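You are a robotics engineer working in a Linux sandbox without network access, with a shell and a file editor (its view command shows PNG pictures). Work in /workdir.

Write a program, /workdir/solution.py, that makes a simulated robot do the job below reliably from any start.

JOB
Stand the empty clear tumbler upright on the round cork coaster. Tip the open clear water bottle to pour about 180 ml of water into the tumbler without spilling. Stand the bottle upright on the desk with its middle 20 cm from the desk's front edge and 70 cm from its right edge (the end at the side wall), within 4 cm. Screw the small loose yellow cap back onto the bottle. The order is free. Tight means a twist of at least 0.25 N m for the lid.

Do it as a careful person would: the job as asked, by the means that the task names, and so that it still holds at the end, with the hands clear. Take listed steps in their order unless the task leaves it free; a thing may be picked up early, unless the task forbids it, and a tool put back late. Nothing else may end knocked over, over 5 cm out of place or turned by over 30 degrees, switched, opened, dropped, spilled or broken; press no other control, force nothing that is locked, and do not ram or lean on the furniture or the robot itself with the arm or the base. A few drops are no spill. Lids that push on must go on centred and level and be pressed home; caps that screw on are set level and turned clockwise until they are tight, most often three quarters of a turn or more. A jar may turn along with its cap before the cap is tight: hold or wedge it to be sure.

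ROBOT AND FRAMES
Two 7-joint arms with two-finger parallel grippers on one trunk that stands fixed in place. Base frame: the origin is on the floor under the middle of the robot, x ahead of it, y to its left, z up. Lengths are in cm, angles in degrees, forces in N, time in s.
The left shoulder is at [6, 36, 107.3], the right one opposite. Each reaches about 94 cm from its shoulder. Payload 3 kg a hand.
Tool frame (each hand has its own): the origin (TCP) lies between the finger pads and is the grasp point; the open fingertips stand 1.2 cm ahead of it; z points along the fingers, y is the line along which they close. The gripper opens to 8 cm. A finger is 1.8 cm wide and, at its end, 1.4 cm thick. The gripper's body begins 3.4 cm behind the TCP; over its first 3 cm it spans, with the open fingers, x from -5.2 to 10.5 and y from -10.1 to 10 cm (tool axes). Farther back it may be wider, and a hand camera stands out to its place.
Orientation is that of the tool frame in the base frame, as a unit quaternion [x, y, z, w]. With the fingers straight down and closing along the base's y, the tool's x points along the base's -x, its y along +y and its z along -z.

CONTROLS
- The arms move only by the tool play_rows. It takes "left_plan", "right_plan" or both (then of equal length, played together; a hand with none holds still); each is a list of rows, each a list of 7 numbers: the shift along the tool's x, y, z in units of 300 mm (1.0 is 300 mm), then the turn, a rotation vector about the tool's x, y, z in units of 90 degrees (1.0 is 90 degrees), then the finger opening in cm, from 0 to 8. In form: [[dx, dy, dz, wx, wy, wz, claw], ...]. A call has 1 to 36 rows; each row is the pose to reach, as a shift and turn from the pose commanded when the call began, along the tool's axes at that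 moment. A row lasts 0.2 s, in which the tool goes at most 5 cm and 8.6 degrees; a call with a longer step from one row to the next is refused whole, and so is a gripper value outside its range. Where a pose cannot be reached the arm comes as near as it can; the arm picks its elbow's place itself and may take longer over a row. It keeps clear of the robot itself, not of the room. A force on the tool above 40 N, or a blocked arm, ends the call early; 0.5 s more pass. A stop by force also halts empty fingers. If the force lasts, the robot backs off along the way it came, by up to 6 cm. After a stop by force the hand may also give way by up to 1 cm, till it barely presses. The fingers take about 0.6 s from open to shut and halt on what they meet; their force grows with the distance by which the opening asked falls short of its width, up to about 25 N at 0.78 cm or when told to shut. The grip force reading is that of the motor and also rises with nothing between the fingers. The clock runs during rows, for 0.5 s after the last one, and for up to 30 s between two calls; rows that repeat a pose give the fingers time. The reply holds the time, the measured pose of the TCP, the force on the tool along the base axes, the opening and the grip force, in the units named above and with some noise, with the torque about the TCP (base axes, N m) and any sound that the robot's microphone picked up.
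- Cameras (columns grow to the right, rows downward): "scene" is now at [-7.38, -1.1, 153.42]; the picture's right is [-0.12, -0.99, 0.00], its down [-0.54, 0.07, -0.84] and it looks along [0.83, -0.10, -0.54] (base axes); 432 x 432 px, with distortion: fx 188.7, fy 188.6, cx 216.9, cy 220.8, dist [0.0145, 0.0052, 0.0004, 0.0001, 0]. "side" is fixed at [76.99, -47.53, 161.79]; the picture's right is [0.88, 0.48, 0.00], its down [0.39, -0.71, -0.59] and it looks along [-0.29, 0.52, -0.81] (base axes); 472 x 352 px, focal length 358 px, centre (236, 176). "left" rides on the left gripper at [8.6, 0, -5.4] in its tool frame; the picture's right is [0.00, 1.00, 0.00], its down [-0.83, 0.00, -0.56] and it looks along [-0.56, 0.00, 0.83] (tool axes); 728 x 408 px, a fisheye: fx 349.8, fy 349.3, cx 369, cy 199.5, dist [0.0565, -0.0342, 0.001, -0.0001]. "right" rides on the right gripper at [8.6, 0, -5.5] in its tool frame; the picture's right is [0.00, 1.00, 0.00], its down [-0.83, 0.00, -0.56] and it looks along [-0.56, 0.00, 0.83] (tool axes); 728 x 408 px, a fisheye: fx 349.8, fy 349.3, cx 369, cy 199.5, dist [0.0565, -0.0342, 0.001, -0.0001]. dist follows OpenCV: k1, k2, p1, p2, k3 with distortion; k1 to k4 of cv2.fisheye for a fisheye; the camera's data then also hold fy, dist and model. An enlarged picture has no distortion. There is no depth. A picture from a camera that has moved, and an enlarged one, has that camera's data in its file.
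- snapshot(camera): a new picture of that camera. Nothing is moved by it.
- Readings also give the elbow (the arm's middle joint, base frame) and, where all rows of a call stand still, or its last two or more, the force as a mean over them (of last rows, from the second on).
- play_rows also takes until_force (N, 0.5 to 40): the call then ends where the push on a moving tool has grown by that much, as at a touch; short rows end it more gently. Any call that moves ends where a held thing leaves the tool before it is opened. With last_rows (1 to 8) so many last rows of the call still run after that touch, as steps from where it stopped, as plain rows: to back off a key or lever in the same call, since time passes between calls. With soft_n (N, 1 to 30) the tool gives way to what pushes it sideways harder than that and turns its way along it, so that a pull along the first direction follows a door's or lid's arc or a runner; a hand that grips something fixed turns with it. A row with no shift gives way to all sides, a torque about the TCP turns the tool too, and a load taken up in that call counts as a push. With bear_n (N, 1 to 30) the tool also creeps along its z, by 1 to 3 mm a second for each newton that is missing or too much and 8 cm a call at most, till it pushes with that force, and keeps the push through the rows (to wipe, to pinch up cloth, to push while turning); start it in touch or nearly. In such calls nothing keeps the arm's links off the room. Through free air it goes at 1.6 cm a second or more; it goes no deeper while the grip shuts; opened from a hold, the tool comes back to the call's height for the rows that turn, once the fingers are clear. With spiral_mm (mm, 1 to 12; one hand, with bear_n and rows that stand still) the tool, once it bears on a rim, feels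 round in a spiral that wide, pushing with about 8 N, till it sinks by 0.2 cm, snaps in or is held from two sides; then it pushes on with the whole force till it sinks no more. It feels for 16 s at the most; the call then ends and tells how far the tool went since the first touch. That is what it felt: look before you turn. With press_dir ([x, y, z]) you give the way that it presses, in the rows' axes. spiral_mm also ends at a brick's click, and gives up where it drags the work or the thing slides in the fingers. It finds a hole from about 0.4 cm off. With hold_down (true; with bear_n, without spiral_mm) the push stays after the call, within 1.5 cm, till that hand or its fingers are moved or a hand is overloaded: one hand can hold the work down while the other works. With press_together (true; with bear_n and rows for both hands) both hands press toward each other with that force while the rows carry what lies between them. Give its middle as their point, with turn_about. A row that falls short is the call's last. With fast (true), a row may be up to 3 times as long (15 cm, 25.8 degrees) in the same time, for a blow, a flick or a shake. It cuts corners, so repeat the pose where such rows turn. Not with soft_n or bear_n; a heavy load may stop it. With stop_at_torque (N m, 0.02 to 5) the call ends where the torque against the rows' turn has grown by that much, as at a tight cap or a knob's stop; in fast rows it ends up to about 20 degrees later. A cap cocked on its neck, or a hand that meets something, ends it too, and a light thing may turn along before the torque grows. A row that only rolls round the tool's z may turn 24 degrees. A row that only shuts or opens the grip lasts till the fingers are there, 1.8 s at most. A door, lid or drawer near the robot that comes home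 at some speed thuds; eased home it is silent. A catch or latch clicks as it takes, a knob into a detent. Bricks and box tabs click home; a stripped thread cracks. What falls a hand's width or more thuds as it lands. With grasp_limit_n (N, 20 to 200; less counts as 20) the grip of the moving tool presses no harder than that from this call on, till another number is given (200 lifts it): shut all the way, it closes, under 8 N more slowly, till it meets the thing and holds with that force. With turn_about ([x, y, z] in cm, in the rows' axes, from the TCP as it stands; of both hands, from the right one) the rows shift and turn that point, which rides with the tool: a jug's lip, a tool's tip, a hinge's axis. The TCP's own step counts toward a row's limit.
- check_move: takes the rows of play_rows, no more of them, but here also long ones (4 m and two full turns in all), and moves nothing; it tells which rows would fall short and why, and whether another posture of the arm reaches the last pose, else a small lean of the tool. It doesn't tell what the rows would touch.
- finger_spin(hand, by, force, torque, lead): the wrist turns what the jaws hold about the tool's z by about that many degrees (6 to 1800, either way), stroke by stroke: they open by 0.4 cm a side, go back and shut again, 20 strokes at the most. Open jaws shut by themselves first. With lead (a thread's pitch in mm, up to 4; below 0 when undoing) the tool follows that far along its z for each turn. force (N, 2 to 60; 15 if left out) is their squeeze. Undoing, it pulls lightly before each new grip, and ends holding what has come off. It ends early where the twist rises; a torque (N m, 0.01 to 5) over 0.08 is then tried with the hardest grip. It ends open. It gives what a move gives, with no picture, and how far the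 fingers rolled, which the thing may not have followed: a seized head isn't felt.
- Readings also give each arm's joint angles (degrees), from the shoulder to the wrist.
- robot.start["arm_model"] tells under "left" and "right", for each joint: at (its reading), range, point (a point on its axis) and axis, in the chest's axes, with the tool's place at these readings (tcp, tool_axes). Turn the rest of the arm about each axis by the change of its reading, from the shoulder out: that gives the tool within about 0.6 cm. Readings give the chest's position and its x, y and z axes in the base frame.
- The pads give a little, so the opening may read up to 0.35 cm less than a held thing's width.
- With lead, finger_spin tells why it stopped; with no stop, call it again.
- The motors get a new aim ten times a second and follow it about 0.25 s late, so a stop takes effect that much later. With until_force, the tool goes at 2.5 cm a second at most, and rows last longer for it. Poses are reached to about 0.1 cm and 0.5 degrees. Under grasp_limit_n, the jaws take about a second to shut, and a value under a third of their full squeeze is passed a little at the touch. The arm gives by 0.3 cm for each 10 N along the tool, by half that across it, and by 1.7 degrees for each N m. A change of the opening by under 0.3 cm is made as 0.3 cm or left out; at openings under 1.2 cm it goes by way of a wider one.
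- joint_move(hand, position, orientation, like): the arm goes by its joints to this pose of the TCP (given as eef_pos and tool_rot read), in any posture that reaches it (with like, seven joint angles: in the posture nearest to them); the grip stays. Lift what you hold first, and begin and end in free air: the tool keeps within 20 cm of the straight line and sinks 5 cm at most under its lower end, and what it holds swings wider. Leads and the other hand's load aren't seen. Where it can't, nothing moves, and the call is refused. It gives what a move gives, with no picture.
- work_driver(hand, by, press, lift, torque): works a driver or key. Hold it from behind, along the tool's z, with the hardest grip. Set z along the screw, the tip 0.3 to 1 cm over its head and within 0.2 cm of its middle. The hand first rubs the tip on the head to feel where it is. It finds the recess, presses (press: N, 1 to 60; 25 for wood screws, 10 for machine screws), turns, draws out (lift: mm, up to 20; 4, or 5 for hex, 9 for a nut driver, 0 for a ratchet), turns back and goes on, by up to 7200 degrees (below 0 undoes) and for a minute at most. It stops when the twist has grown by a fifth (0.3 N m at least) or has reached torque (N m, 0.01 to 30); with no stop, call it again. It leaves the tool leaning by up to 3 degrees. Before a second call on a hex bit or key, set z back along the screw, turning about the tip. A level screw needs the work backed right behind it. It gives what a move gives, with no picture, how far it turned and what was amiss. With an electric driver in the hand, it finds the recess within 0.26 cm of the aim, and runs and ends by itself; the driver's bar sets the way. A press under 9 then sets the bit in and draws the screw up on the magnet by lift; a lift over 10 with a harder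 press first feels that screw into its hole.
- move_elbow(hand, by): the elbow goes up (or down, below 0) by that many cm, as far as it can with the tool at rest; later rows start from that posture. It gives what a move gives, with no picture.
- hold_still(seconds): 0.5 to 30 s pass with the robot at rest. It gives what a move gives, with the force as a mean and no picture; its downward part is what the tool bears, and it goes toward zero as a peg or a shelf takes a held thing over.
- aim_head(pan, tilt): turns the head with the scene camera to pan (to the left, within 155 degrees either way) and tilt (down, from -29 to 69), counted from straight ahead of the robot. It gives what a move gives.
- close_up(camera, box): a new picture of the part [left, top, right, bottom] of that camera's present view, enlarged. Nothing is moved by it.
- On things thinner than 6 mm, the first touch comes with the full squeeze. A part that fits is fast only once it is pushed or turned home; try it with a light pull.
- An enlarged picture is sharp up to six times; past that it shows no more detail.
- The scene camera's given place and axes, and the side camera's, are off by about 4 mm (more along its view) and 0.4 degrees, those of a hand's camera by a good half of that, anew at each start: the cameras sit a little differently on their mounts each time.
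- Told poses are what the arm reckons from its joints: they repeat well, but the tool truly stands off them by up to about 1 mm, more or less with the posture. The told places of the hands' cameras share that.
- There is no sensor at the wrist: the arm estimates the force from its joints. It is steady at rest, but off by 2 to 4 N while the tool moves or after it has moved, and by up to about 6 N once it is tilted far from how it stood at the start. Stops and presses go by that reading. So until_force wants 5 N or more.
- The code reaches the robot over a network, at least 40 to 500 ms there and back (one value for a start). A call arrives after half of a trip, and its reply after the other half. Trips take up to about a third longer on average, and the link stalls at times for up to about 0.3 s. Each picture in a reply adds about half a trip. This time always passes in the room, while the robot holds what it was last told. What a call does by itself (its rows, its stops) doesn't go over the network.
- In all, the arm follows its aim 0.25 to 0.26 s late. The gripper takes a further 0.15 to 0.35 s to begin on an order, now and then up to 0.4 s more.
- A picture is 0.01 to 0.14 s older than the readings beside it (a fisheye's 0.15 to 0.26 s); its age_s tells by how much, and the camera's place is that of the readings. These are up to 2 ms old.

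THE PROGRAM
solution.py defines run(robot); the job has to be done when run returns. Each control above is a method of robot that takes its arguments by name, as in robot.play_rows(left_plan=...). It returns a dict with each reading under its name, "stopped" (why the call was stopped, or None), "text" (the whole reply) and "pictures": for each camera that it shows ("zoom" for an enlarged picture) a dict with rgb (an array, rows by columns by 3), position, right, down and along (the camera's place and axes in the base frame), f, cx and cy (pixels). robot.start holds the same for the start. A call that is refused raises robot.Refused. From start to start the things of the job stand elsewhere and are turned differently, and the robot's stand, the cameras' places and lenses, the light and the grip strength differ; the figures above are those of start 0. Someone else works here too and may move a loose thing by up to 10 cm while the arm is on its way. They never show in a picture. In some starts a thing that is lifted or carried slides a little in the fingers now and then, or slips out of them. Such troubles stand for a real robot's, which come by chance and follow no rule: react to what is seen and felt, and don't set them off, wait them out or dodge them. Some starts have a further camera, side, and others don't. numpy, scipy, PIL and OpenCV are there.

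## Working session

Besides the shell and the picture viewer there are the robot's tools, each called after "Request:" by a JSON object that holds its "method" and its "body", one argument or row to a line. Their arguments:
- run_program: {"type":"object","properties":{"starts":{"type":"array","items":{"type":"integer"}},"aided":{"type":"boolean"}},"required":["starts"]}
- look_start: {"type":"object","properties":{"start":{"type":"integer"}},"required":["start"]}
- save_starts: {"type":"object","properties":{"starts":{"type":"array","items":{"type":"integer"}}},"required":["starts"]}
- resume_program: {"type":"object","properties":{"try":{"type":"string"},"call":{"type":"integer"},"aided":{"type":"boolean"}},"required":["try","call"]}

Start 0 reads:
t: 0.0
left_eef_pos: [55.46, 19.65, 117.72]
left_tool_rot: [0.0, 1.0, 0.0, 0.0]
left_wrist_force: [0.0, 0.0, 0.0]
left_wrist_torque: [0.0, 0.0, 0.0]
left_opening: 7.99
left_finger_force: 0.2
left_joint angles: [10.9, -7.6, 7.0, 111.5, 1.0, 76.0, 17.5]
left_elbow: [9.71, 34.3, 139.69]
right_eef_pos: [48.17, -19.52, 109.91]
right_tool_rot: [0.0, 1.0, 0.0, 0.001]
right_wrist_force: [0.0, 0.0, 0.0]
right_wrist_torque: [0.0, 0.0, 0.0]
right_opening: 7.99
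right_finger_force: 0.1
right_joint angles: [11.9, -17.8, 8.7, 133.4, 2.9, 64.2, 18.9]
right_elbow: [3.9, -35.22, 139.9]
chest position: [-0.01, 0.0, 107.29]
chest axes: [[1.0, 0.0, 0.0], [0.0, 1.0, 0.0], [0.0, 0.0, 1.0]]
head pan, tilt: [-7.0, 32.8]
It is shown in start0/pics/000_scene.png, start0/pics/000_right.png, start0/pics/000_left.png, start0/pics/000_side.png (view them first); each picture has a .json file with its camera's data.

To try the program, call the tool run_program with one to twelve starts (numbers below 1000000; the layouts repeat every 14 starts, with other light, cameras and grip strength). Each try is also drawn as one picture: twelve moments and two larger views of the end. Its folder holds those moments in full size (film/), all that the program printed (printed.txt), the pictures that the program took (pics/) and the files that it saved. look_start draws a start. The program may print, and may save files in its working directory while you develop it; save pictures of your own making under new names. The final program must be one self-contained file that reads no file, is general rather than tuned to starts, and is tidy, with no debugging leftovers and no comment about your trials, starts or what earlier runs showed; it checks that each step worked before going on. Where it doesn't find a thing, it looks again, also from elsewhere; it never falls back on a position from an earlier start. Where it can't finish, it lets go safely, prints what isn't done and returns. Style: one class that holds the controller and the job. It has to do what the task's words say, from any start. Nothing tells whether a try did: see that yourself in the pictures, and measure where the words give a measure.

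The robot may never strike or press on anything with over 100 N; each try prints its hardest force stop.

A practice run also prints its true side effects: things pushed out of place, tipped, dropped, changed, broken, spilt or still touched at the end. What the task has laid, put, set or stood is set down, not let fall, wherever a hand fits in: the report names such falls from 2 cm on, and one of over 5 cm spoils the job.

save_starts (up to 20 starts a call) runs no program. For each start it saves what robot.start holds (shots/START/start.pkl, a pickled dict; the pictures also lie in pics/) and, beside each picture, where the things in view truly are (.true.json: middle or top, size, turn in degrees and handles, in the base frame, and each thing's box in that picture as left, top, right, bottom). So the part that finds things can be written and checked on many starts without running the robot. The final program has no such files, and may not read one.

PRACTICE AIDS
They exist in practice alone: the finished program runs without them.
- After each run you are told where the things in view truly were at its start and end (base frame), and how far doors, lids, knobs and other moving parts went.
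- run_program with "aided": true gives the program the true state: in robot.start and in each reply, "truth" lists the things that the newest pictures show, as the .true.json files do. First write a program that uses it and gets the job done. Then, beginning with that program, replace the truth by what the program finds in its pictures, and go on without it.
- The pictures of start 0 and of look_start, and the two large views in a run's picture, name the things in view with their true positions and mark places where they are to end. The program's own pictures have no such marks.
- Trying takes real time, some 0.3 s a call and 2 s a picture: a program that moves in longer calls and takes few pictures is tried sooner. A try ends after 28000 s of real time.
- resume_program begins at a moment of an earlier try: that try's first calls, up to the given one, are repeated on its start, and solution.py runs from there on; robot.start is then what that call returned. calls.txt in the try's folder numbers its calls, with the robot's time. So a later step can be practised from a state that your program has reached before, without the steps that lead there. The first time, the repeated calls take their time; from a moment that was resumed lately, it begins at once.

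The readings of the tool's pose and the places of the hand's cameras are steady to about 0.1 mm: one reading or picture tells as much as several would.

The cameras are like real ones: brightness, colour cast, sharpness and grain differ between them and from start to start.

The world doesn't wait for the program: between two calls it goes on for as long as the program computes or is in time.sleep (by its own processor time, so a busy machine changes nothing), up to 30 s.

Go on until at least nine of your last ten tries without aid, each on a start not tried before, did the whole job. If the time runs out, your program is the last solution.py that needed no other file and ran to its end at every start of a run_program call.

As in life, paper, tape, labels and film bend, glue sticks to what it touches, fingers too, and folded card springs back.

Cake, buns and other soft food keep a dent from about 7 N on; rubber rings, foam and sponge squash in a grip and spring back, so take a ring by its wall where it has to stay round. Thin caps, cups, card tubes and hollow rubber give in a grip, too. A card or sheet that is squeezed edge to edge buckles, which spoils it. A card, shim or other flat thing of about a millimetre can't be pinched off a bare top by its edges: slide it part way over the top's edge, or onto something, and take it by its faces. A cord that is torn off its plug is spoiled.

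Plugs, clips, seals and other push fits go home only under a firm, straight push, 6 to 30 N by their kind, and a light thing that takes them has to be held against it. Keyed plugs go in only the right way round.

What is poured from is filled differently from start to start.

```bash
cd /workdir; ls -laR . | head -50; cat start0/pics/*.json; nproc; python3 -c "import sys, numpy, scipy, cv2, PIL; print(sys.version, numpy.__version__, scipy.__version__, cv2.__version__, PIL.__version__)"; pip list 2>/dev/null
```

```text
.:
total 16
drwxr-xr-x  4 agent agent 4096 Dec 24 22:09 .
drwxr-xr-x 22 root  root  4096 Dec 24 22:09 ..
drwxr-xr-x  2 agent agent 4096 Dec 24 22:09 pics
drwxr-xr-x  3 agent agent 4096 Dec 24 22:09 start0

./pics:
total 8
drwxr-xr-x 2 agent agent 4096 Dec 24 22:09 .
drwxr-xr-x 4 agent agent 4096 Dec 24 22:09 ..

./start0:
total 12
drwxr-xr-x 3 agent agent 4096 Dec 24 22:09 .
drwxr-xr-x 4 agent agent 4096 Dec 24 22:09 ..
drwxr-xr-x 2 agent agent 4096 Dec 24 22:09 pics

./start0/pics:
total 1352
drwxr-xr-x 2 agent agent   4096 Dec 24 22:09 .
drwxr-xr-x 3 agent agent   4096 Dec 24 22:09 ..
-rw-r--r-- 1 agent agent    262 Jan  1  1970 000_left.json
-rw-r--r-- 1 agent agent 441216 Jan  1  1970 000_left.png
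-rw-r--r-- 1 agent agent    270 Jan  1  1970 000_right.json
-rw-r--r-- 1 agent agent 410200 Jan  1  1970 000_right.png
-rw-r--r-- 1 agent agent    273 Jan  1  1970 000_scene.json
-rw-r--r-- 1 agent agent 221648 Jan  1  1970 000_scene.png
-rw-r--r-- 1 agent agent    196 Jan  1  1970 000_side.json
-rw-r--r-- 1 agent agent 277103 Jan  1  1970 000_side.png
{"position": [46.96, 19.6, 123.4], "right": [0.0, 1.0, 0.0007], "down": [0.8271, -0.0004, 0.562], "along": [0.562, 0.0006, -0.8271], "f": 349.8, "cx": 369.0, "cy": 199.5, "fy": 349.3, "dist": [0.0565, -0.0342, 0.001, -0.0001], "model": "fisheye", "age_s": 0.213}{"position": [39.56, -19.43, 115.43], "right": [-0.0005, 1.0, 0.0006], "down": [0.8266, 0.0001, 0.5628], "along": [0.5628, 0.0008, -0.8266], "f": 349.8, "cx": 369.0, "cy": 199.5, "fy": 349.3, "dist": [0.0565, -0.0342, 0.001, -0.0001], "model": "fisheye", "age_s": 0.168}{"position": [-7.38, -1.1, 153.42], "right": [-0.1217, -0.9926, 0.0], "down": [-0.5373, 0.0659, -0.8408], "along": [0.8346, -0.1023, -0.5413], "f": 188.7, "cx": 216.9, "cy": 220.8, "fy": 188.6, "dist": [0.0145, 0.0052, 0.0004, 0.0001, 0], "model": "radial", "age_s": 0.046}{"position": [76.99, -47.53, 161.79], "right": [0.8761, 0.4821, 0.0], "down": [0.3885, -0.7061, -0.5921], "along": [-0.2854, 0.5187, -0.8059], "f": 357.7, "cx": 236.0, "cy": 176.0, "age_s": 0.068}2
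3.13.15 (main, Aug  5 2026, 12:25:43) [GCC 15.3.0] 2.3.5 1.16.1 4.12.0 12.3.0
```

View /workdir/start0/pics/000_scene.png

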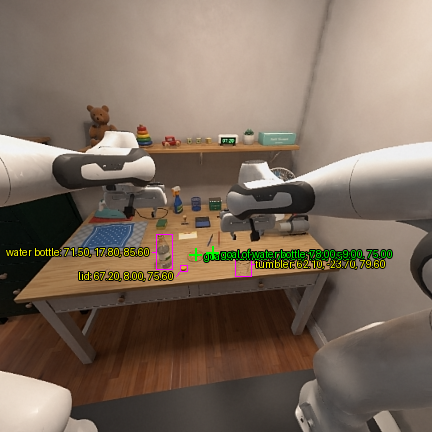

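View /workdir/start0/pics/000_right.png

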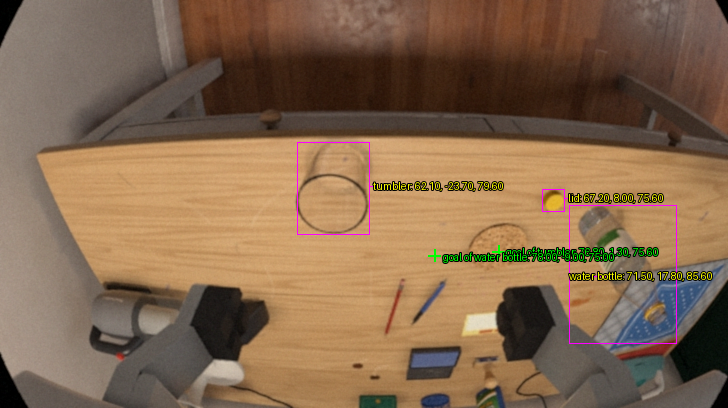

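View /workdir/start0/pics/000_left.png

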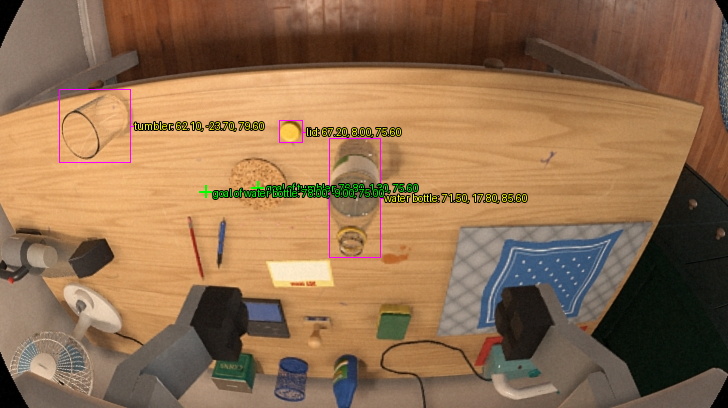

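View /workdir/start0/pics/000_side.png

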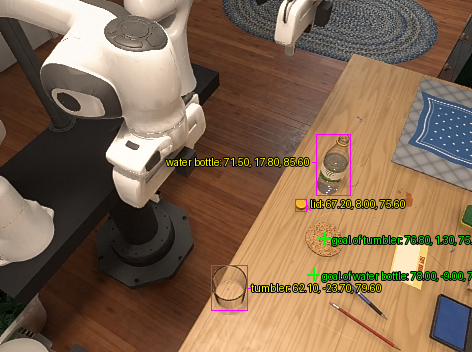

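Request:
{"method": "save_starts", "body": {
  "starts": [0,1,2,3,4,5,6,7,8,9,10,11,12,13,14,15,16,17,18,19]
}}

```text
shots/0: start.pkl, pics/000_scene.true.json, pics/000_right.true.json, pics/000_left.true.json, pics/000_side.true.json
shots/1: start.pkl, pics/000_scene.true.json, pics/000_right.true.json, pics/000_left.true.json, pics/000_side.true.json
shots/2: start.pkl, pics/000_scene.true.json, pics/000_right.true.json, pics/000_left.true.json, pics/000_side.true.json
shots/3: start.pkl, pics/000_scene.true.json, pics/000_right.true.json, pics/000_left.true.json, pics/000_side.true.json
shots/4: start.pkl, pics/000_scene.true.json, pics/000_right.true.json, pics/000_left.true.json, pics/000_side.true.json
shots/5: start.pkl, pics/000_scene.true.json, pics/000_right.true.json, pics/000_left.true.json, pics/000_side.true.json
shots/6: start.pkl, pics/000_scene.true.json, pics/000_right.true.json, pics/000_left.true.json, pics/000_side.true.json
shots/7: start.pkl, pics/000_scene.true.json, pics/000_right.true.json, pics/000_left.true.json, pics/000_side.true.json
shots/8: start.pkl, pics/000_scene.true.json, pics/000_right.true.json, pics/000_left.true.json, pics/000_side.true.json
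shots/9: start.pkl, pics/000_scene.true.json, pics/000_right.true.json, pics/000_left.true.json, pics/000_side.true.json
shots/10: start.pkl, pics/000_scene.true.json, pics/000_right.true.json, pics/000_left.true.json, pics/000_side.true.json
shots/11: start.pkl, pics/000_scene.true.json, pics/000_right.true.json, pics/000_left.true.json, pics/000_side.true.json
shots/12: start.pkl, pics/000_scene.true.json, pics/000_right.true.json, pics/000_left.true.json, pics/000_side.true.json
shots/13: start.pkl, pics/000_scene.true.json, pics/000_right.true.json, pics/000_left.true.json, pics/000_side.true.json
shots/14: start.pkl, pics/000_scene.true.json, pics/000_right.true.json, pics/000_left.true.json, pics/000_side.true.json
shots/15: start.pkl, pics/000_scene.true.json, pics/000_right.true.json, pics/000_left.true.json, pics/000_side.true.json
shots/16: start.pkl, pics/000_scene.true.json, pics/000_right.true.json, pics/000_left.true.json, pics/000_side.true.json
shots/17: start.pkl, pics/000_scene.true.json, pics/000_right.true.json, pics/000_left.true.json, pics/000_side.true.json
shots/18: start.pkl, pics/000_scene.true.json, pics/000_right.true.json, pics/000_left.true.json, pics/000_side.true.json
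shots/19: start.pkl, pics/000_scene.true.json, pics/000_right.true.json, pics/000_left.true.json, pics/000_side.true.json
```

```bash
cd /workdir; ls -R shots/0; cat shots/0/pics/*.true.json; python3 -c "
import pickle,pprint
d=pickle.load(open('shots/0/start.pkl','rb'))
def sh(d,i=0):
    for k,v in d.items():
        if isinstance(v,dict): print(' '*i,k); sh(v,i+2)
        elif hasattr(v,'shape') and v.size>20: print(' '*i,k,v.shape,v.dtype)
        else: print(' '*i,k,repr(v))
sh(d)
"
```

```text
shots/0:
pics
start.pkl

shots/0/pics:
000_left.json
000_left.png
000_left.true.json
000_right.json
000_right.png
000_right.true.json
000_scene.json
000_scene.png
000_scene.true.json
000_side.json
000_side.png
000_side.true.json
{"time_s": 0.0, "things": [{"name": "tumbler", "centre": [62.1, -23.7, 79.6], "size": [8.0, 7.8, 9.2], "yaw": -44.0, "tilt": 0, "foot_top_z": [75.0, 84.2], "box": [59, 89, 130, 162]}, {"name": "coaster", "top": [76.8, 1.3, 75.6], "size": [8.0, 8.0], "yaw": -92.0}, {"name": "water bottle", "centre": [71.5, 17.8, 85.6], "size": [6.4, 6.4, 21.3], "yaw": -5.0, "tilt": 0, "foot_top_z": [75.0, 96.3], "box": [329, 138, 380, 257]}, {"name": "desk", "top": [100.5, 3.0, 75.0], "size": [160.0, 81.0], "yaw": -90.0}, {"name": "lid", "centre": [67.2, 8.0, 75.6], "size": [3.2, 3.2, 1.3], "yaw": -90.0, "tilt": 0, "foot_top_z": [75.0, 76.3], "box": [279, 120, 302, 142]}]}{"time_s": 0.0, "things": [{"name": "tumbler", "centre": [62.1, -23.7, 79.6], "size": [8.0, 7.8, 9.2], "yaw": -44.0, "tilt": 0, "foot_top_z": [75.0, 84.2], "box": [297, 142, 369, 234]}, {"name": "coaster", "top": [76.8, 1.3, 75.6], "size": [8.0, 8.0], "yaw": -92.0}, {"name": "water bottle", "centre": [71.5, 17.8, 85.6], "size": [6.4, 6.4, 21.3], "yaw": -5.0, "tilt": 0, "foot_top_z": [75.0, 96.3], "box":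 [569, 205, 676, 343]}, {"name": "desk", "top": [100.5, 3.0, 75.0], "size": [160.0, 81.0], "yaw": -90.0}, {"name": "lid", "centre": [67.2, 8.0, 75.6], "size": [3.2, 3.2, 1.3], "yaw": -90.0, "tilt": 0, "foot_top_z": [75.0, 76.3], "box": [542, 189, 564, 211]}]}{"time_s": 0.0, "things": [{"name": "tumbler", "centre": [62.1, -23.7, 79.6], "size": [8.0, 7.8, 9.2], "yaw": -44.0, "tilt": 0, "foot_top_z": [75.0, 84.2], "box": [235, 253, 251, 276]}, {"name": "coaster", "top": [76.8, 1.3, 75.6], "size": [8.0, 8.0], "yaw": -92.0}, {"name": "water bottle", "centre": [71.5, 17.8, 85.6], "size": [6.4, 6.4, 21.3], "yaw": -5.0, "tilt": 0, "foot_top_z": [75.0, 96.3], "box": [156, 234, 172, 269]}, {"name": "desk", "top": [100.5, 3.0, 75.0], "size": [160.0, 81.0], "yaw": -90.0}, {"name": "lid", "centre": [67.2, 8.0, 75.6], "size": [3.2, 3.2, 1.3], "yaw": -90.0, "tilt": 0, "foot_top_z": [75.0, 76.3], "box": [180, 265, 187, 271]}]}{"time_s": 0.0, "things": [{"name": "tumbler", "centre": [62.1, -23.7, 79.6], "size": [8.0, 7.8, 9.2], "yaw": -44.0, "tilt": 0, "foot_top_z": [75.0, 84.2], "box": [211, 265, 247, 310]}, {"name": "coaster", "top": [76.8, 1.3, 75.6], "size": [8.0, 8.0], "yaw": -92.0}, {"name": "water bottle", "centre": [71.5, 17.8, 85.6], "size": [6.4, 6.4, 21.3], "yaw": -5.0, "tilt": 0, "foot_top_z": [75.0, 96.3], "box": [316, 134, 350, 195]}, {"name": "desk", "top": [100.5, 3.0, 75.0], "size": [160.0, 81.0], "yaw": -90.0}, {"name": "lid", "centre": [67.2, 8.0, 75.6], "size": [3.2, 3.2, 1.3], "yaw": -90.0, "tilt": 0, "foot_top_z": [75.0, 76.3], "box": [295, 199, 306, 211]}]} stopped None
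 text 't: 0.0\nleft_eef_pos: [55.46, 19.65, 117.72]\nleft_tool_rot: [0.0, 1.0, 0.0, 0.0]\nleft_wrist_force: [0.0, 0.0, 0.0]\nleft_wrist_torque: [0.0, 0.0, 0.0]\nleft_opening: 7.99\nleft_finger_force: 0.2\nleft_joint angles: [10.9, -7.6, 7.0, 111.5, 1.0, 76.0, 17.5]\nleft_elbow: [9.71, 34.3, 139.69]\nright_eef_pos: [48.17, -19.52, 109.91]\nright_tool_rot: [0.0, 1.0, 0.0, 0.001]\nright_wrist_force: [0.0, 0.0, 0.0]\nright_wrist_torque: [0.0, 0.0, 0.0]\nright_opening: 7.99\nright_finger_force: 0.1\nright_joint angles: [11.9, -17.8, 8.7, 133.4, 2.9, 64.2, 18.9]\nright_elbow: [3.9, -35.22, 139.9]\nchest position: [-0.01, 0.0, 107.29]\nchest axes: [[1.0, 0.0, 0.0], [0.0, 1.0, 0.0], [0.0, 0.0, 1.0]]\nhead pan, tilt: [-7.0, 32.8]'
 t 0.0
 left_eef_pos [55.46, 19.65, 117.72]
 left_tool_rot [0.0, 1.0, 0.0, 0.0]
 left_wrist_force [0.0, 0.0, 0.0]
 left_wrist_torque [0.0, 0.0, 0.0]
 left_opening 7.99
 left_finger_force 0.2
 left_joint angles [10.9, -7.6, 7.0, 111.5, 1.0, 76.0, 17.5]
 left_elbow [9.71, 34.3, 139.69]
 right_eef_pos [48.17, -19.52, 109.91]
 right_tool_rot [0.0, 1.0, 0.0, 0.001]
 right_wrist_force [0.0, 0.0, 0.0]
 right_wrist_torque [0.0, 0.0, 0.0]
 right_opening 7.99
 right_finger_force 0.1
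 right_joint angles [11.9, -17.8, 8.7, 133.4, 2.9, 64.2, 18.9]
 right_elbow [3.9, -35.22, 139.9]
 chest position [-0.01, 0.0, 107.29]
 chest axes [[1.0, 0.0, 0.0], [0.0, 1.0, 0.0], [0.0, 0.0, 1.0]]
 head pan, tilt [-7.0, 32.8]
 pictures
   scene
     position array([ -7.38,  -1.1 , 153.42])
     right array([-0.1217, -0.9926,  0.    ])
     down array([-0.5373,  0.0659, -0.8408])
     along array([ 0.8346, -0.1023, -0.5413])
     f 188.7
     cx 216.9
     cy 220.8
     fy 188.6
     dist array([0.0145, 0.0052, 0.0004, 0.0001, 0.    ])
     model 'radial'
     age_s 0.046
     rgb (432, 432, 3) uint8
   right
     position array([ 39.56, -19.43, 115.43])
     right array([-5.e-04,  1.e+00,  6.e-04])
     down array([8.266e-01, 1.000e-04, 5.628e-01])
     along array([ 5.628e-01,  8.000e-04, -8.266e-01])
     f 349.8
     cx 369.0
     cy 199.5
     fy 349.3
     dist array([ 0.0565, -0.0342,  0.001 , -0.0001])
     model 'fisheye'
     age_s 0.168
     rgb (408, 728, 3) uint8
   left
     position array([ 46.96,  19.6 , 123.4 ])
     right array([0.e+00, 1.e+00, 7.e-04])
     down array([ 8.271e-01, -4.000e-04,  5.620e-01])
     along array([ 5.620e-01,  6.000e-04, -8.271e-01])
     f 349.8
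     cx 369.0
     cy 199.5
     fy 349.3
     dist array([ 0.0565, -0.0342,  0.001 , -0.0001])
     model 'fisheye'
     age_s 0.213
     rgb (408, 728, 3) uint8
   side
     position array([ 76.99, -47.53, 161.79])
     right array([0.8761, 0.4821, 0.    ])
     down array([ 0.3885, -0.7061, -0.5921])
     along array([-0.2854,  0.5187, -0.8059])
     f 357.7
     cx 236.0
     cy 176.0
     age_s 0.068
     rgb (352, 472, 3) uint8
 arm_model
   left
     at [10.86, -7.58, 6.97, 111.55, 0.95, 75.97, 17.54]
     range [[-164.0, 164.0], [-99.0, 99.0], [-164.0, 164.0], [6.0, 174.0], [-164.0, 164.0], [-33.0, 179.0], [-209.0, 119.0]]
     point [[6.0, 36.0, 0.0], [6.0, 36.0, 0.0], [1.91, 36.79, 31.32], [9.69, 34.27, 32.4], [47.08, 22.31, 31.11], [47.08, 22.31, 31.11], [55.47, 19.66, 20.41]]
     axis [[0.0, 0.0, -1.0], [0.1883, 0.9821, 0.0], [0.1296, -0.0248, -0.9913], [0.3051, 0.9522, 0.016], [-0.9251, 0.2924, 0.2422], [0.3014, 0.9535, -0.0001], [-0.0003, 0.0002, 1.0]]
     slides [False, False, False, False, False, False, False]
     tcp [55.47, 19.66, 10.41]
     tool_axes [[-1.0, -0.0001, -0.0002], [0.0, 1.0, -0.0002], [0.0003, -0.0002, -1.0]]
   right
     at [11.91, -17.82, 8.74, 133.44, 2.93, 64.16, 18.93]
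     range [[-164.0, 164.0], [-99.0, 99.0], [-164.0, 164.0], [6.0, 174.0], [-164.0, 164.0], [-33.0, 179.0], [-209.0, 119.0]]
     point [[6.0, -36.0, 0.0], [6.0, -36.0, 0.0], [-3.46, -38.0, 30.08], [3.87, -35.17, 32.58], [39.83, -22.37, 23.3], [39.83, -22.37, 23.3], [48.17, -19.52, 12.61]]
     axis [[0.0, 0.0, 1.0], [-0.2064, 0.9785, 0.0], [-0.2995, -0.0632, 0.952], [-0.3455, 0.9373, -0.0465], [0.8517, 0.2924, -0.4349], [-0.3249, 0.9458, -0.0005], [0.0012, -0.0001, -1.0]]
     slides [False, False, False, False, False, False, False]
     tcp [48.18, -19.52, 2.61]
     tool_axes [[-1.0, -0.0004, -0.0012], [-0.0004, 1.0, -0.0001], [0.0012, -0.0001, -1.0]]
```

```bash
cd /workdir; python3 -c "
import json,pickle,glob
for s in range(20):
    d=pickle.load(open(f'shots/{s}/start.pkl','rb'))
    th={}
    for f in glob.glob(f'shots/{s}/pics/*.true.json'):
        for t in json.load(open(f))['things']: th[t['name']]=t
    print(s, 'L',d['left_eef_pos'],d['left_tool_rot'],'R',d['right_eef_pos'],d['right_tool_rot'],'chest',d['chest position'],d['head pan, tilt'], list(d['pictures']))
    for n,t in sorted(th.items()):
        print('    ',n,t.get('centre',t.get('top')),t['size'],t['yaw'],t.get('foot_top_z'))
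"
python3 - <<'E'
import cv2,numpy as np
for k,(a,b) in enumerate([(0,6),(6,12),(12,18)]):
    rows=[]
    for s in range(a,b):
        ims=[cv2.imread(f'/workdir/shots/{s}/pics/000_{c}.png') for c in ('scene','right','left')]
        ims[0]=cv2.resize(ims[0],(408,408))
        r=np.hstack(ims); cv2.putText(r,str(s),(5,30),0,1,(0,255,0),2); rows.append(r)
    for j in range(2):
        cv2.imwrite(f'/tmp/m{k}_{j}.png',np.vstack(rows[3*j:3*j+3]))
E
```

```text
0 L [55.46, 19.65, 117.72] [0.0, 1.0, 0.0, 0.0] R [48.17, -19.52, 109.91] [0.0, 1.0, 0.0, 0.001] chest [-0.01, 0.0, 107.29] [-7.0, 32.8] ['scene', 'right', 'left', 'side']
     coaster [76.8, 1.3, 75.6] [8.0, 8.0] -92.0 None
     desk [100.5, 3.0, 75.0] [160.0, 81.0] -90.0 None
     lid [67.2, 8.0, 75.6] [3.2, 3.2, 1.3] -90.0 [75.0, 76.3]
     tumbler [62.1, -23.7, 79.6] [8.0, 7.8, 9.2] -44.0 [75.0, 84.2]
     water bottle [71.5, 17.8, 85.6] [6.4, 6.4, 21.3] -5.0 [75.0, 96.3]
1 L [62.48, 22.83, 112.21] [0.0, 1.0, 0.0, 0.0] R [48.82, -25.05, 118.11] [0.0, 1.0, 0.0, 0.0] chest [-0.02, -0.01, 107.28] [-11.5, 35.8] ['scene', 'right', 'left', 'side']
     coaster [63.7, 13.7, 75.3] [10.0, 10.0, 0.6] 26.0 [75.0, 75.6]
     desk [100.5, -2.0, 75.0] [160.0, 81.0] -90.0 None
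     lid [69.0, 1.7, 75.6] [3.2, 3.2, 1.3] -90.0 [75.0, 76.3]
     tumbler [78.2, -21.9, 79.6] [8.0, 7.8, 9.2] -76.0 [75.0, 84.2]
     water bottle [80.1, 9.4, 85.6] [6.4, 6.4, 21.3] -75.0 [75.0, 96.3]
2 L [59.97, 17.33, 115.53] [0.001, 1.0, 0.0, 0.0] R [53.6, -25.77, 120.0] [-0.001, 1.0, 0.0, 0.0] chest [-0.02, 0.0, 107.32] [6.6, 28.5] ['scene', 'right', 'left', 'side']
     coaster [84.5, -4.3, 75.6] [8.0, 8.0] -90.0 None
     desk [105.5, -2.0, 75.0] [160.0, 81.0] -90.0 None
     tumbler [71.8, -17.4, 79.6] [8.0, 7.8, 9.2] -133.0 [75.0, 84.2]
     water bottle [77.4, 10.4, 85.6] [6.4, 6.4, 21.3] -93.0 [75.0, 96.3]
3 L [62.69, 27.7, 112.09] [0.0, 1.0, 0.0, 0.0] R [51.37, -30.29, 119.2] [0.0, 1.0, 0.0, 0.0] chest [0.03, 0.0, 107.3] [-11.3, 43.2] ['scene', 'right', 'left', 'side']
     coaster [64.9, -11.9, 75.6] [8.0, 8.0] 80.0 None
     desk [100.5, -2.0, 75.0] [160.0, 81.0] -90.0 None
     tumbler [74.9, -25.1, 79.6] [8.0, 7.8, 9.2] -39.0 [75.0, 84.2]
     water bottle [91.1, 12.5, 85.6] [6.4, 6.4, 21.3] 125.0 [75.0, 96.3]
4 L [51.4, 31.26, 114.36] [0.0, 1.0, 0.0, 0.0] R [52.39, -23.55, 110.27] [0.0, 1.0, 0.0, 0.0] chest [-0.01, 0.0, 107.28] [2.1, 47.2] ['scene', 'right', 'left', 'side']
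     coaster [79.5, 0.4, 75.6] [8.0, 8.0] -90.0 None
     desk [100.5, 3.0, 75.0] [160.0, 81.0] -90.0 None
     tumbler [62.8, -4.9, 79.6] [8.0, 7.8, 9.2] 15.0 [75.0, 84.2]
     water bottle [78.5, 15.4, 85.6] [6.4, 6.4, 21.3] -90.0 [75.0, 96.3]
5 L [62.61, 25.47, 118.89] [-0.001, 1.0, 0.0, 0.0] R [50.32, -14.24, 118.68] [0.001, 1.0, 0.0, -0.001] chest [0.0, 0.0, 107.3] [-8.4, 52.0] ['scene', 'right', 'left', 'side']
     coaster [79.5, 0.9, 75.6] [8.0, 8.0] -90.0 None
     desk [100.5, 3.0, 75.0] [160.0, 81.0] -90.0 None
     tumbler [69.0, -11.7, 79.6] [8.0, 7.8, 9.2] 35.0 [75.0, 84.2]
     water bottle [74.9, 14.0, 85.6] [6.4, 6.4, 21.3] 95.0 [75.0, 96.3]
6 L [59.58, 20.42, 118.42] [0.0, 1.0, 0.0, 0.0] R [57.96, -26.21, 119.15] [0.0, 1.0, 0.0, 0.0] chest [0.02, -0.0, 107.31] [-2.9, 48.6] ['scene', 'right', 'left', 'side']
     coaster [79.5, -2.0, 75.6] [8.0, 8.0] -90.0 None
     desk [100.5, -2.0, 75.0] [160.0, 81.0] -90.0 None
     tumbler [69.1, -19.5, 79.6] [8.0, 7.8, 9.2] -4.0 [75.0, 84.2]
     water bottle [71.5, 13.4, 85.6] [6.4, 6.4, 21.3] -121.0 [75.0, 96.3]
7 L [58.72, 16.33, 113.82] [0.001, 1.0, 0.001, 0.0] R [52.0, -28.8, 114.86] [0.0, 1.0, 0.0, 0.0] chest [0.0, 0.0, 107.29] [-7.7, 45.5] ['scene', 'right', 'left', 'side']
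     coaster [69.9, -6.7, 75.6] [8.0, 8.0] -167.0 None
     desk [105.5, 3.0, 75.0] [160.0, 81.0] -90.0 None
     lid [74.0, 5.6, 75.6] [3.2, 3.2, 1.3] -90.0 [75.0, 76.3]
     tumbler [75.8, -42.4, 79.6] [8.0, 7.8, 9.2] -87.0 [75.0, 84.2]
     water bottle [82.0, 14.2, 85.6] [6.4, 6.4, 21.3] 93.0 [75.0, 96.3]
8 L [52.25, 27.71, 114.88] [0.0, 1.0, 0.0, 0.0] R [48.86, -16.35, 120.08] [0.0, 1.0, 0.0, 0.0] chest [0.01, 0.0, 107.3] [-1.6, 45.3] ['scene', 'right', 'left', 'side']
     coaster [76.7, 8.0, 75.6] [8.0, 8.0] -90.0 None
     desk [100.5, 8.0, 75.0] [160.0, 81.0] -90.0 None
     lid [66.2, 13.0, 75.6] [3.2, 3.2, 1.3] -90.0 [75.0, 76.3]
     tumbler [80.1, -18.6, 79.6] [8.0, 7.8, 9.2] -71.0 [75.0, 84.2]
     water bottle [75.7, 23.0, 85.6] [6.4, 6.4, 21.3] -90.0 [75.0, 96.3]
9 L [64.64, 23.4, 117.68] [0.0, 1.0, 0.0, 0.0] R [59.39, -18.16, 117.94] [0.001, 1.0, 0.0, 0.0] chest [-0.01, -0.01, 107.29] [-5.2, 40.4] ['scene', 'right', 'left', 'side']
     coaster [78.8, 6.2, 75.6] [8.0, 8.0] 80.0 None
     desk [100.5, 3.0, 75.0] [160.0, 81.0] -90.0 None
     lid [69.0, 9.6, 75.6] [3.2, 3.2, 1.3] -90.0 [75.0, 76.3]
     tumbler [66.3, -29.2, 79.6] [8.0, 7.8, 9.2] -139.0 [75.0, 84.2]
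     water bottle [94.0, 20.8, 85.6] [6.4, 6.4, 21.3] 61.0 [75.0, 96.3]
10 L [52.29, 34.12, 119.93] [0.0, 1.0, 0.0, 0.0] R [54.08, -18.92, 120.17] [0.0, 1.0, 0.0, 0.0] chest [-0.01, -0.01, 107.29] [-1.1, 48.4] ['scene', 'right', 'left', 'side']
     coaster [61.0, 18.7, 75.6] [8.0, 8.0] 12.0 None
     desk [95.5, 3.0, 75.0] [160.0, 81.0] -90.0 None
     tumbler [61.1, -13.6, 79.6] [8.0, 7.8, 9.2] -75.0 [75.0, 84.2]
     water bottle [71.4, 18.0, 85.6] [6.4, 6.4, 21.3] -90.0 [75.0, 96.3]
11 L [59.15, 32.99, 113.6] [0.0, 1.0, 0.0, -0.001] R [54.19, -15.26, 113.85] [0.0, 1.0, 0.0, 0.0] chest [0.0, -0.02, 107.3] [14.3, 45.7] ['scene', 'right', 'left', 'side']
     coaster [73.7, 6.4, 75.6] [8.0, 8.0] 89.0 None
     desk [95.5, 3.0, 75.0] [160.0, 81.0] -90.0 None
     lid [64.0, 9.3, 75.6] [3.2, 3.2, 1.3] -90.0 [75.0, 76.3]
     tumbler [57.3, 1.0, 79.6] [8.0, 7.8, 9.2] 33.0 [75.0, 84.2]
     water bottle [66.3, 17.3, 85.6] [6.4, 6.4, 21.3] 166.0 [75.0, 96.3]
12 L [54.21, 29.79, 114.23] [0.0, 1.0, 0.001, 0.0] R [64.47, -18.62, 119.9] [0.0, 1.0, 0.001, 0.0] chest [0.01, 0.0, 107.3] [7.9, 43.4] ['scene', 'right', 'left', 'side']
     coaster [66.3, -3.5, 75.6] [8.0, 8.0] -123.0 None
     desk [100.5, 8.0, 75.0] [160.0, 81.0] -90.0 None
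     lid [69.0, 13.0, 75.6] [3.2, 3.2, 1.3] -90.0 [75.0, 76.3]
     tumbler [62.5, -18.5, 79.6] [8.0, 7.8, 9.2] 122.0 [75.0, 84.2]
     water bottle [87.5, 24.6, 85.6] [6.4, 6.4, 21.3] -179.0 [75.0, 96.3]
13 L [55.36, 21.49, 119.87] [0.0, 1.0, 0.0, 0.0] R [65.06, -20.15, 115.92] [0.001, 1.0, 0.0, 0.0] chest [-0.0, 0.01, 107.29] [7.1, 35.7] ['scene', 'right', 'left', 'side']
     coaster [62.7, 0.2, 75.6] [8.0, 8.0] -172.0 None
     desk [95.5, 3.0, 75.0] [160.0, 81.0] -90.0 None
     tumbler [68.0, -15.7, 79.6] [8.0, 7.8, 9.2] -25.0 [75.0, 84.2]
     water bottle [65.3, 19.6, 85.6] [6.4, 6.4, 21.3] 4.0 [75.0, 96.3]
14 L [63.69, 26.25, 118.74] [-0.001, 1.0, 0.0, -0.001] R [60.65, -27.96, 118.77] [0.0, 1.0, 0.0, 0.001] chest [0.01, 0.02, 107.32] [-8.8, 30.7] ['scene', 'right', 'left', 'side']
     coaster [76.8, 1.3, 75.6] [8.0, 8.0] -92.0 None
     desk [100.5, 3.0, 75.0] [160.0, 81.0] -90.0 None
     tumbler [62.1, -23.7, 79.6] [8.0, 7.8, 9.2] -44.0 [75.0, 84.2]
     water bottle [71.5, 17.8, 85.6] [6.4, 6.4, 21.3] -5.0 [75.0, 96.3]
15 L [62.64, 22.42, 110.44] [0.0, 1.0, -0.001, 0.0] R [50.86, -27.37, 110.13] [0.0, 1.0, 0.0, 0.0] chest [-0.01, 0.0, 107.29] [5.9, 29.6] ['scene', 'right', 'left', 'side']
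     coaster [63.7, 13.7, 75.3] [10.0, 10.0, 0.6] 26.0 [75.0, 75.6]
     desk [100.5, -2.0, 75.0] [160.0, 81.0] -90.0 None
     lid [69.0, 1.7, 75.6] [3.2, 3.2, 1.3] -90.0 [75.0, 76.3]
     tumbler [78.2, -21.9, 79.6] [8.0, 7.8, 9.2] -76.0 [75.0, 84.2]
     water bottle [80.1, 9.4, 85.6] [6.4, 6.4, 21.3] -75.0 [75.0, 96.3]
16 L [46.97, 21.83, 119.97] [0.0, 1.0, 0.0, 0.0] R [62.79, -25.66, 109.76] [0.0, 1.0, 0.0, 0.0] chest [-0.01, -0.0, 107.31] [-4.5, 33.4] ['scene', 'right', 'left', 'side']
     coaster [84.5, -4.3, 75.6] [8.0, 8.0] -90.0 None
     desk [105.5, -2.0, 75.0] [160.0, 81.0] -90.0 None
     lid [74.0, 0.7, 75.6] [3.2, 3.2, 1.3] -90.0 [75.0, 76.3]
     tumbler [71.8, -17.4, 79.6] [8.0, 7.8, 9.2] -133.0 [75.0, 84.2]
     water bottle [77.4, 10.4, 85.6] [6.4, 6.4, 21.3] -93.0 [75.0, 96.3]
17 L [54.04, 17.12, 116.31] [-0.001, 1.0, 0.0, 0.002] R [54.41, -28.83, 110.46] [-0.001, 1.0, 0.0, 0.001] chest [-0.01, -0.0, 107.31] [-13.7, 45.5] ['scene', 'right', 'left', 'side']
     coaster [64.9, -11.9, 75.3] [10.0, 10.0, 0.6] 80.0 [75.0, 75.6]
     desk [100.5, -2.0, 75.0] [160.0, 81.0] -90.0 None
     tumbler [74.9, -25.1, 79.6] [8.0, 7.8, 9.2] -39.0 [75.0, 84.2]
     water bottle [91.1, 12.5, 85.6] [6.4, 6.4, 21.3] 125.0 [75.0, 96.3]
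18 L [48.27, 18.62, 110.93] [0.001, 1.0, 0.0, 0.002] R [52.5, -17.45, 111.76] [0.0, 1.0, 0.0, 0.0] chest [-0.01, -0.0, 107.31] [9.2, 44.5] ['scene', 'right', 'left', 'side']
     coaster [79.5, 0.4, 75.6] [8.0, 8.0] -90.0 None
     desk [100.5, 3.0, 75.0] [160.0, 81.0] -90.0 None
     lid [69.0, 5.4, 75.6] [3.2, 3.2, 1.3] -90.0 [75.0, 76.3]
     tumbler [62.8, -4.9, 79.6] [8.0, 7.8, 9.2] 15.0 [75.0, 84.2]
     water bottle [78.5, 15.4, 85.6] [6.4, 6.4, 21.3] -90.0 [75.0, 96.3]
19 L [63.8, 27.09, 120.36] [0.0, 1.0, 0.0, 0.0] R [53.96, -24.08, 115.25] [0.0, 1.0, 0.0, 0.0] chest [0.01, -0.01, 107.29] [-3.4, 36.2] ['scene', 'right', 'left', 'side']
     coaster [79.5, 0.9, 75.6] [8.0, 8.0] -90.0 None
     desk [100.5, 3.0, 75.0] [160.0, 81.0] -90.0 None
     tumbler [69.0, -11.7, 79.6] [8.0, 7.8, 9.2] 35.0 [75.0, 84.2]
     water bottle [74.9, 14.0, 85.6] [6.4, 6.4, 21.3] 95.0 [75.0, 96.3]
```

View /tmp/m0_0.png

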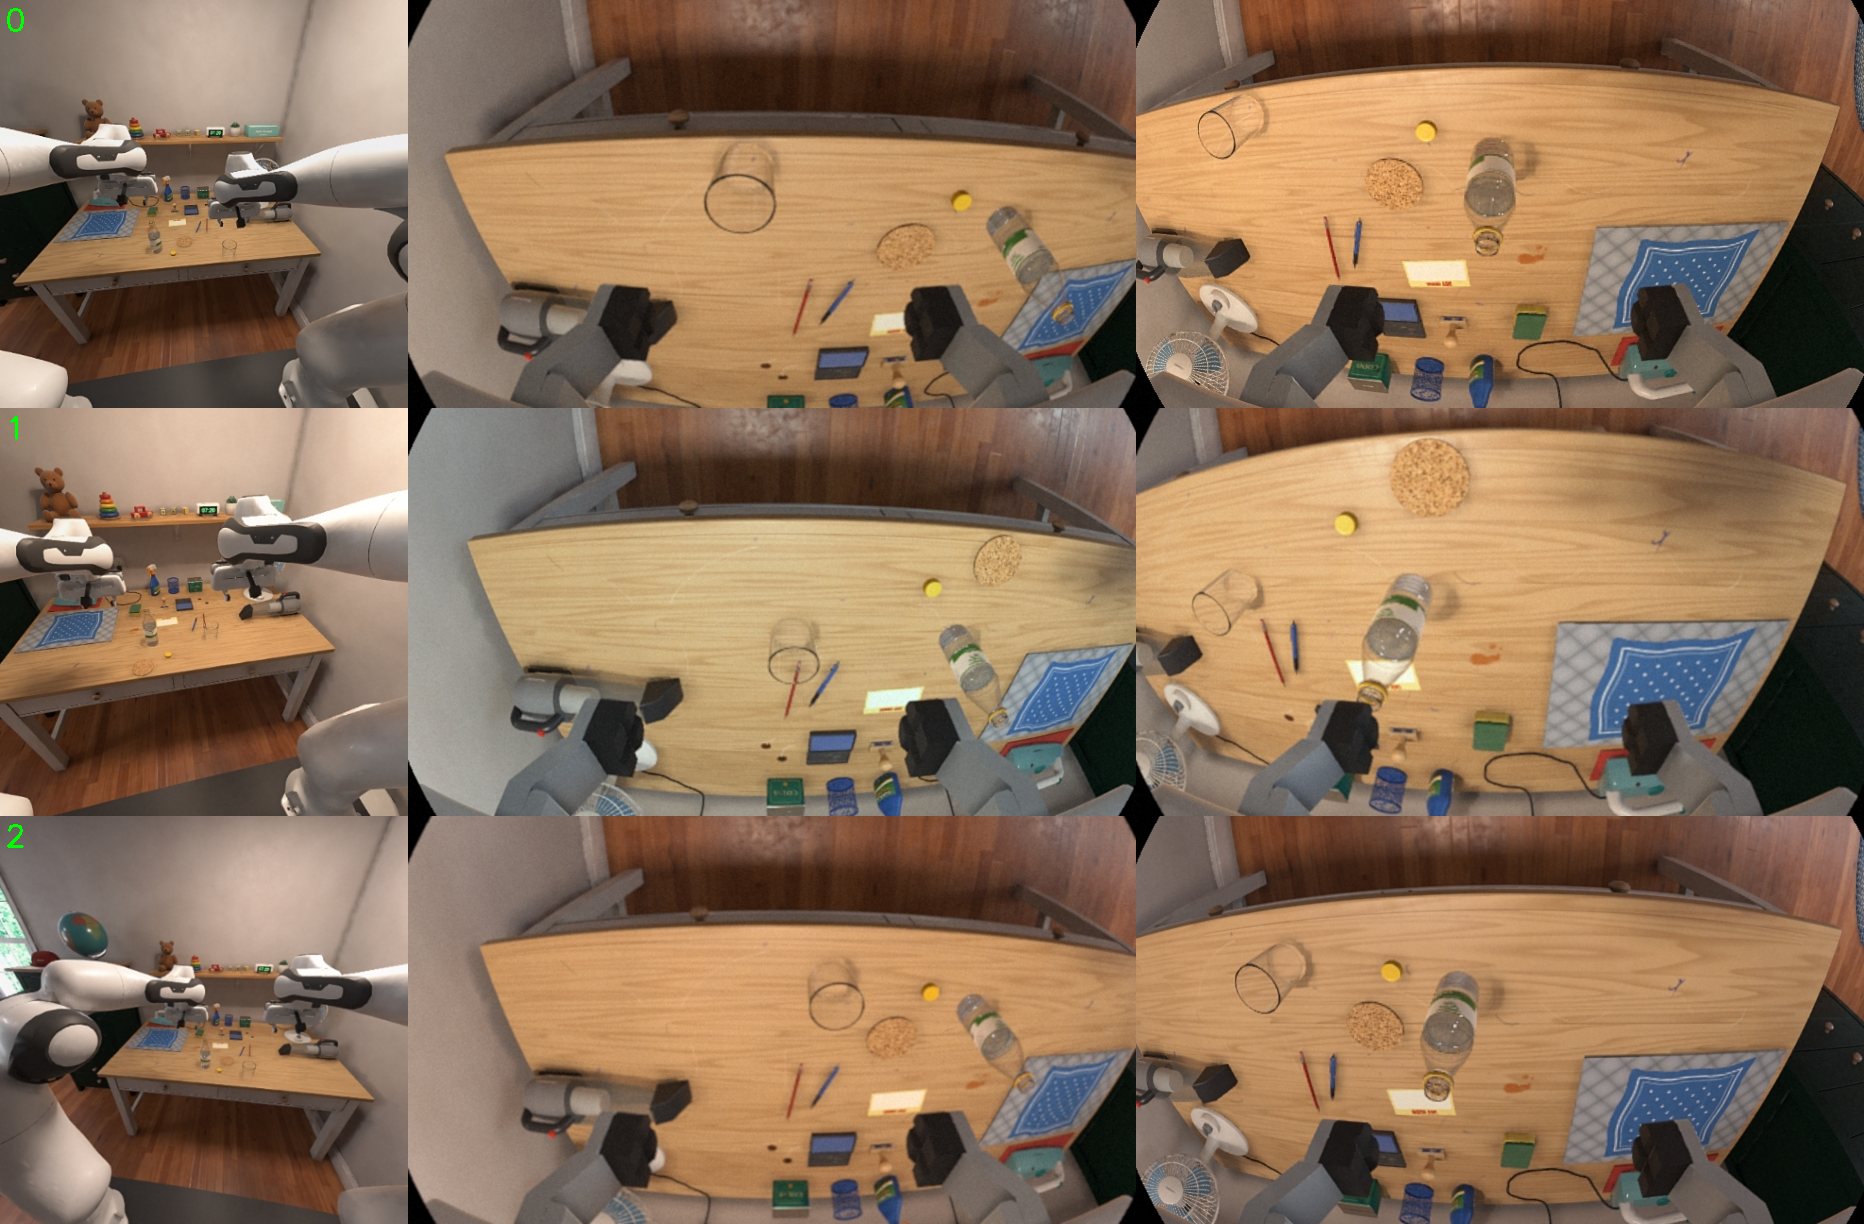

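View /tmp/m0_1.png

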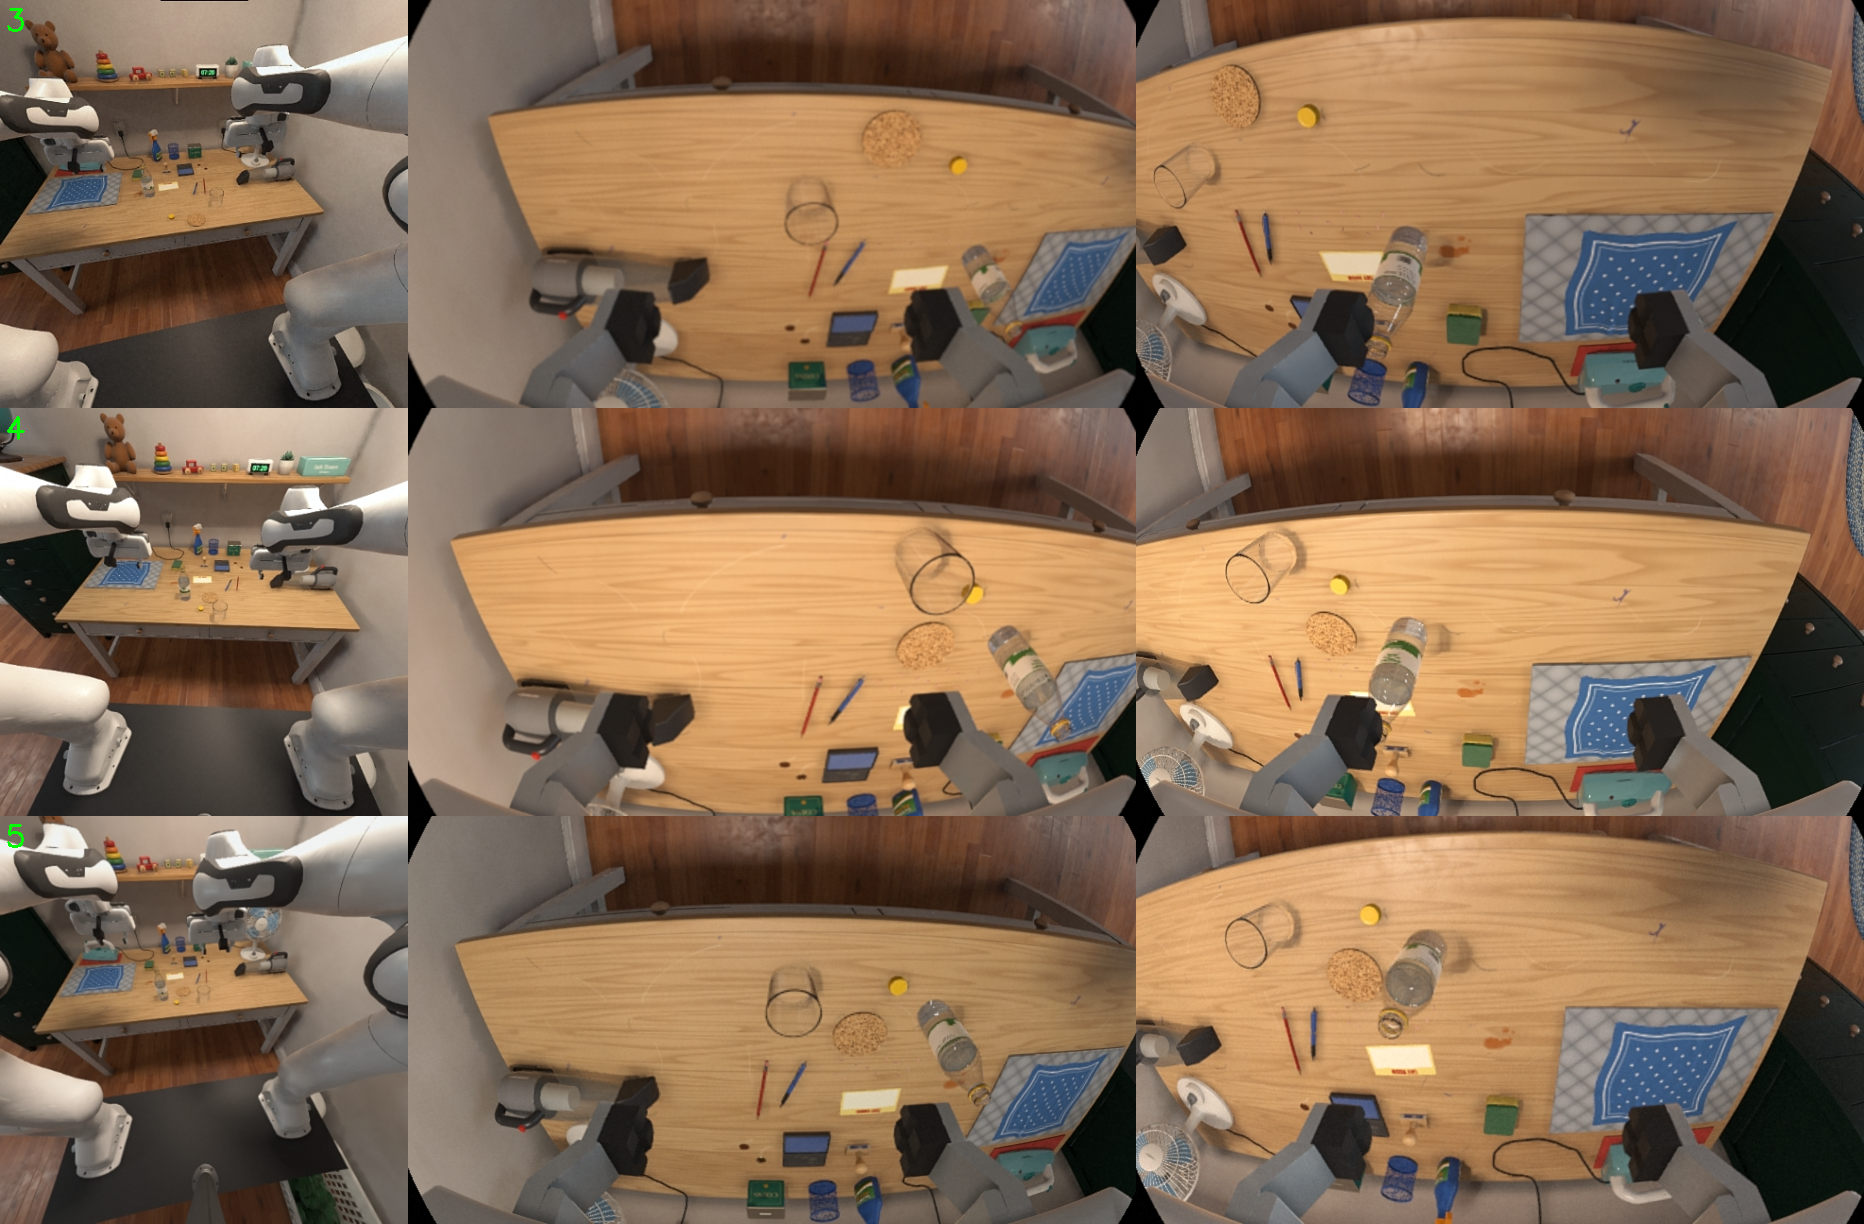

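```bash
cd /workdir; python3 - <<'E'
import cv2,numpy as np
rows=[]
for a in range(6,14,2):
    r=[]
    for s in (a,a+1):
        im=cv2.imread(f'/workdir/shots/{s}/pics/000_left.png'); cv2.putText(im,str(s),(5,30),0,1,(0,255,0),2); r.append(im)
    rows.append(np.hstack(r))
cv2.imwrite('/tmp/m.png',np.vstack(rows))
E
```

```text
(no output)
```

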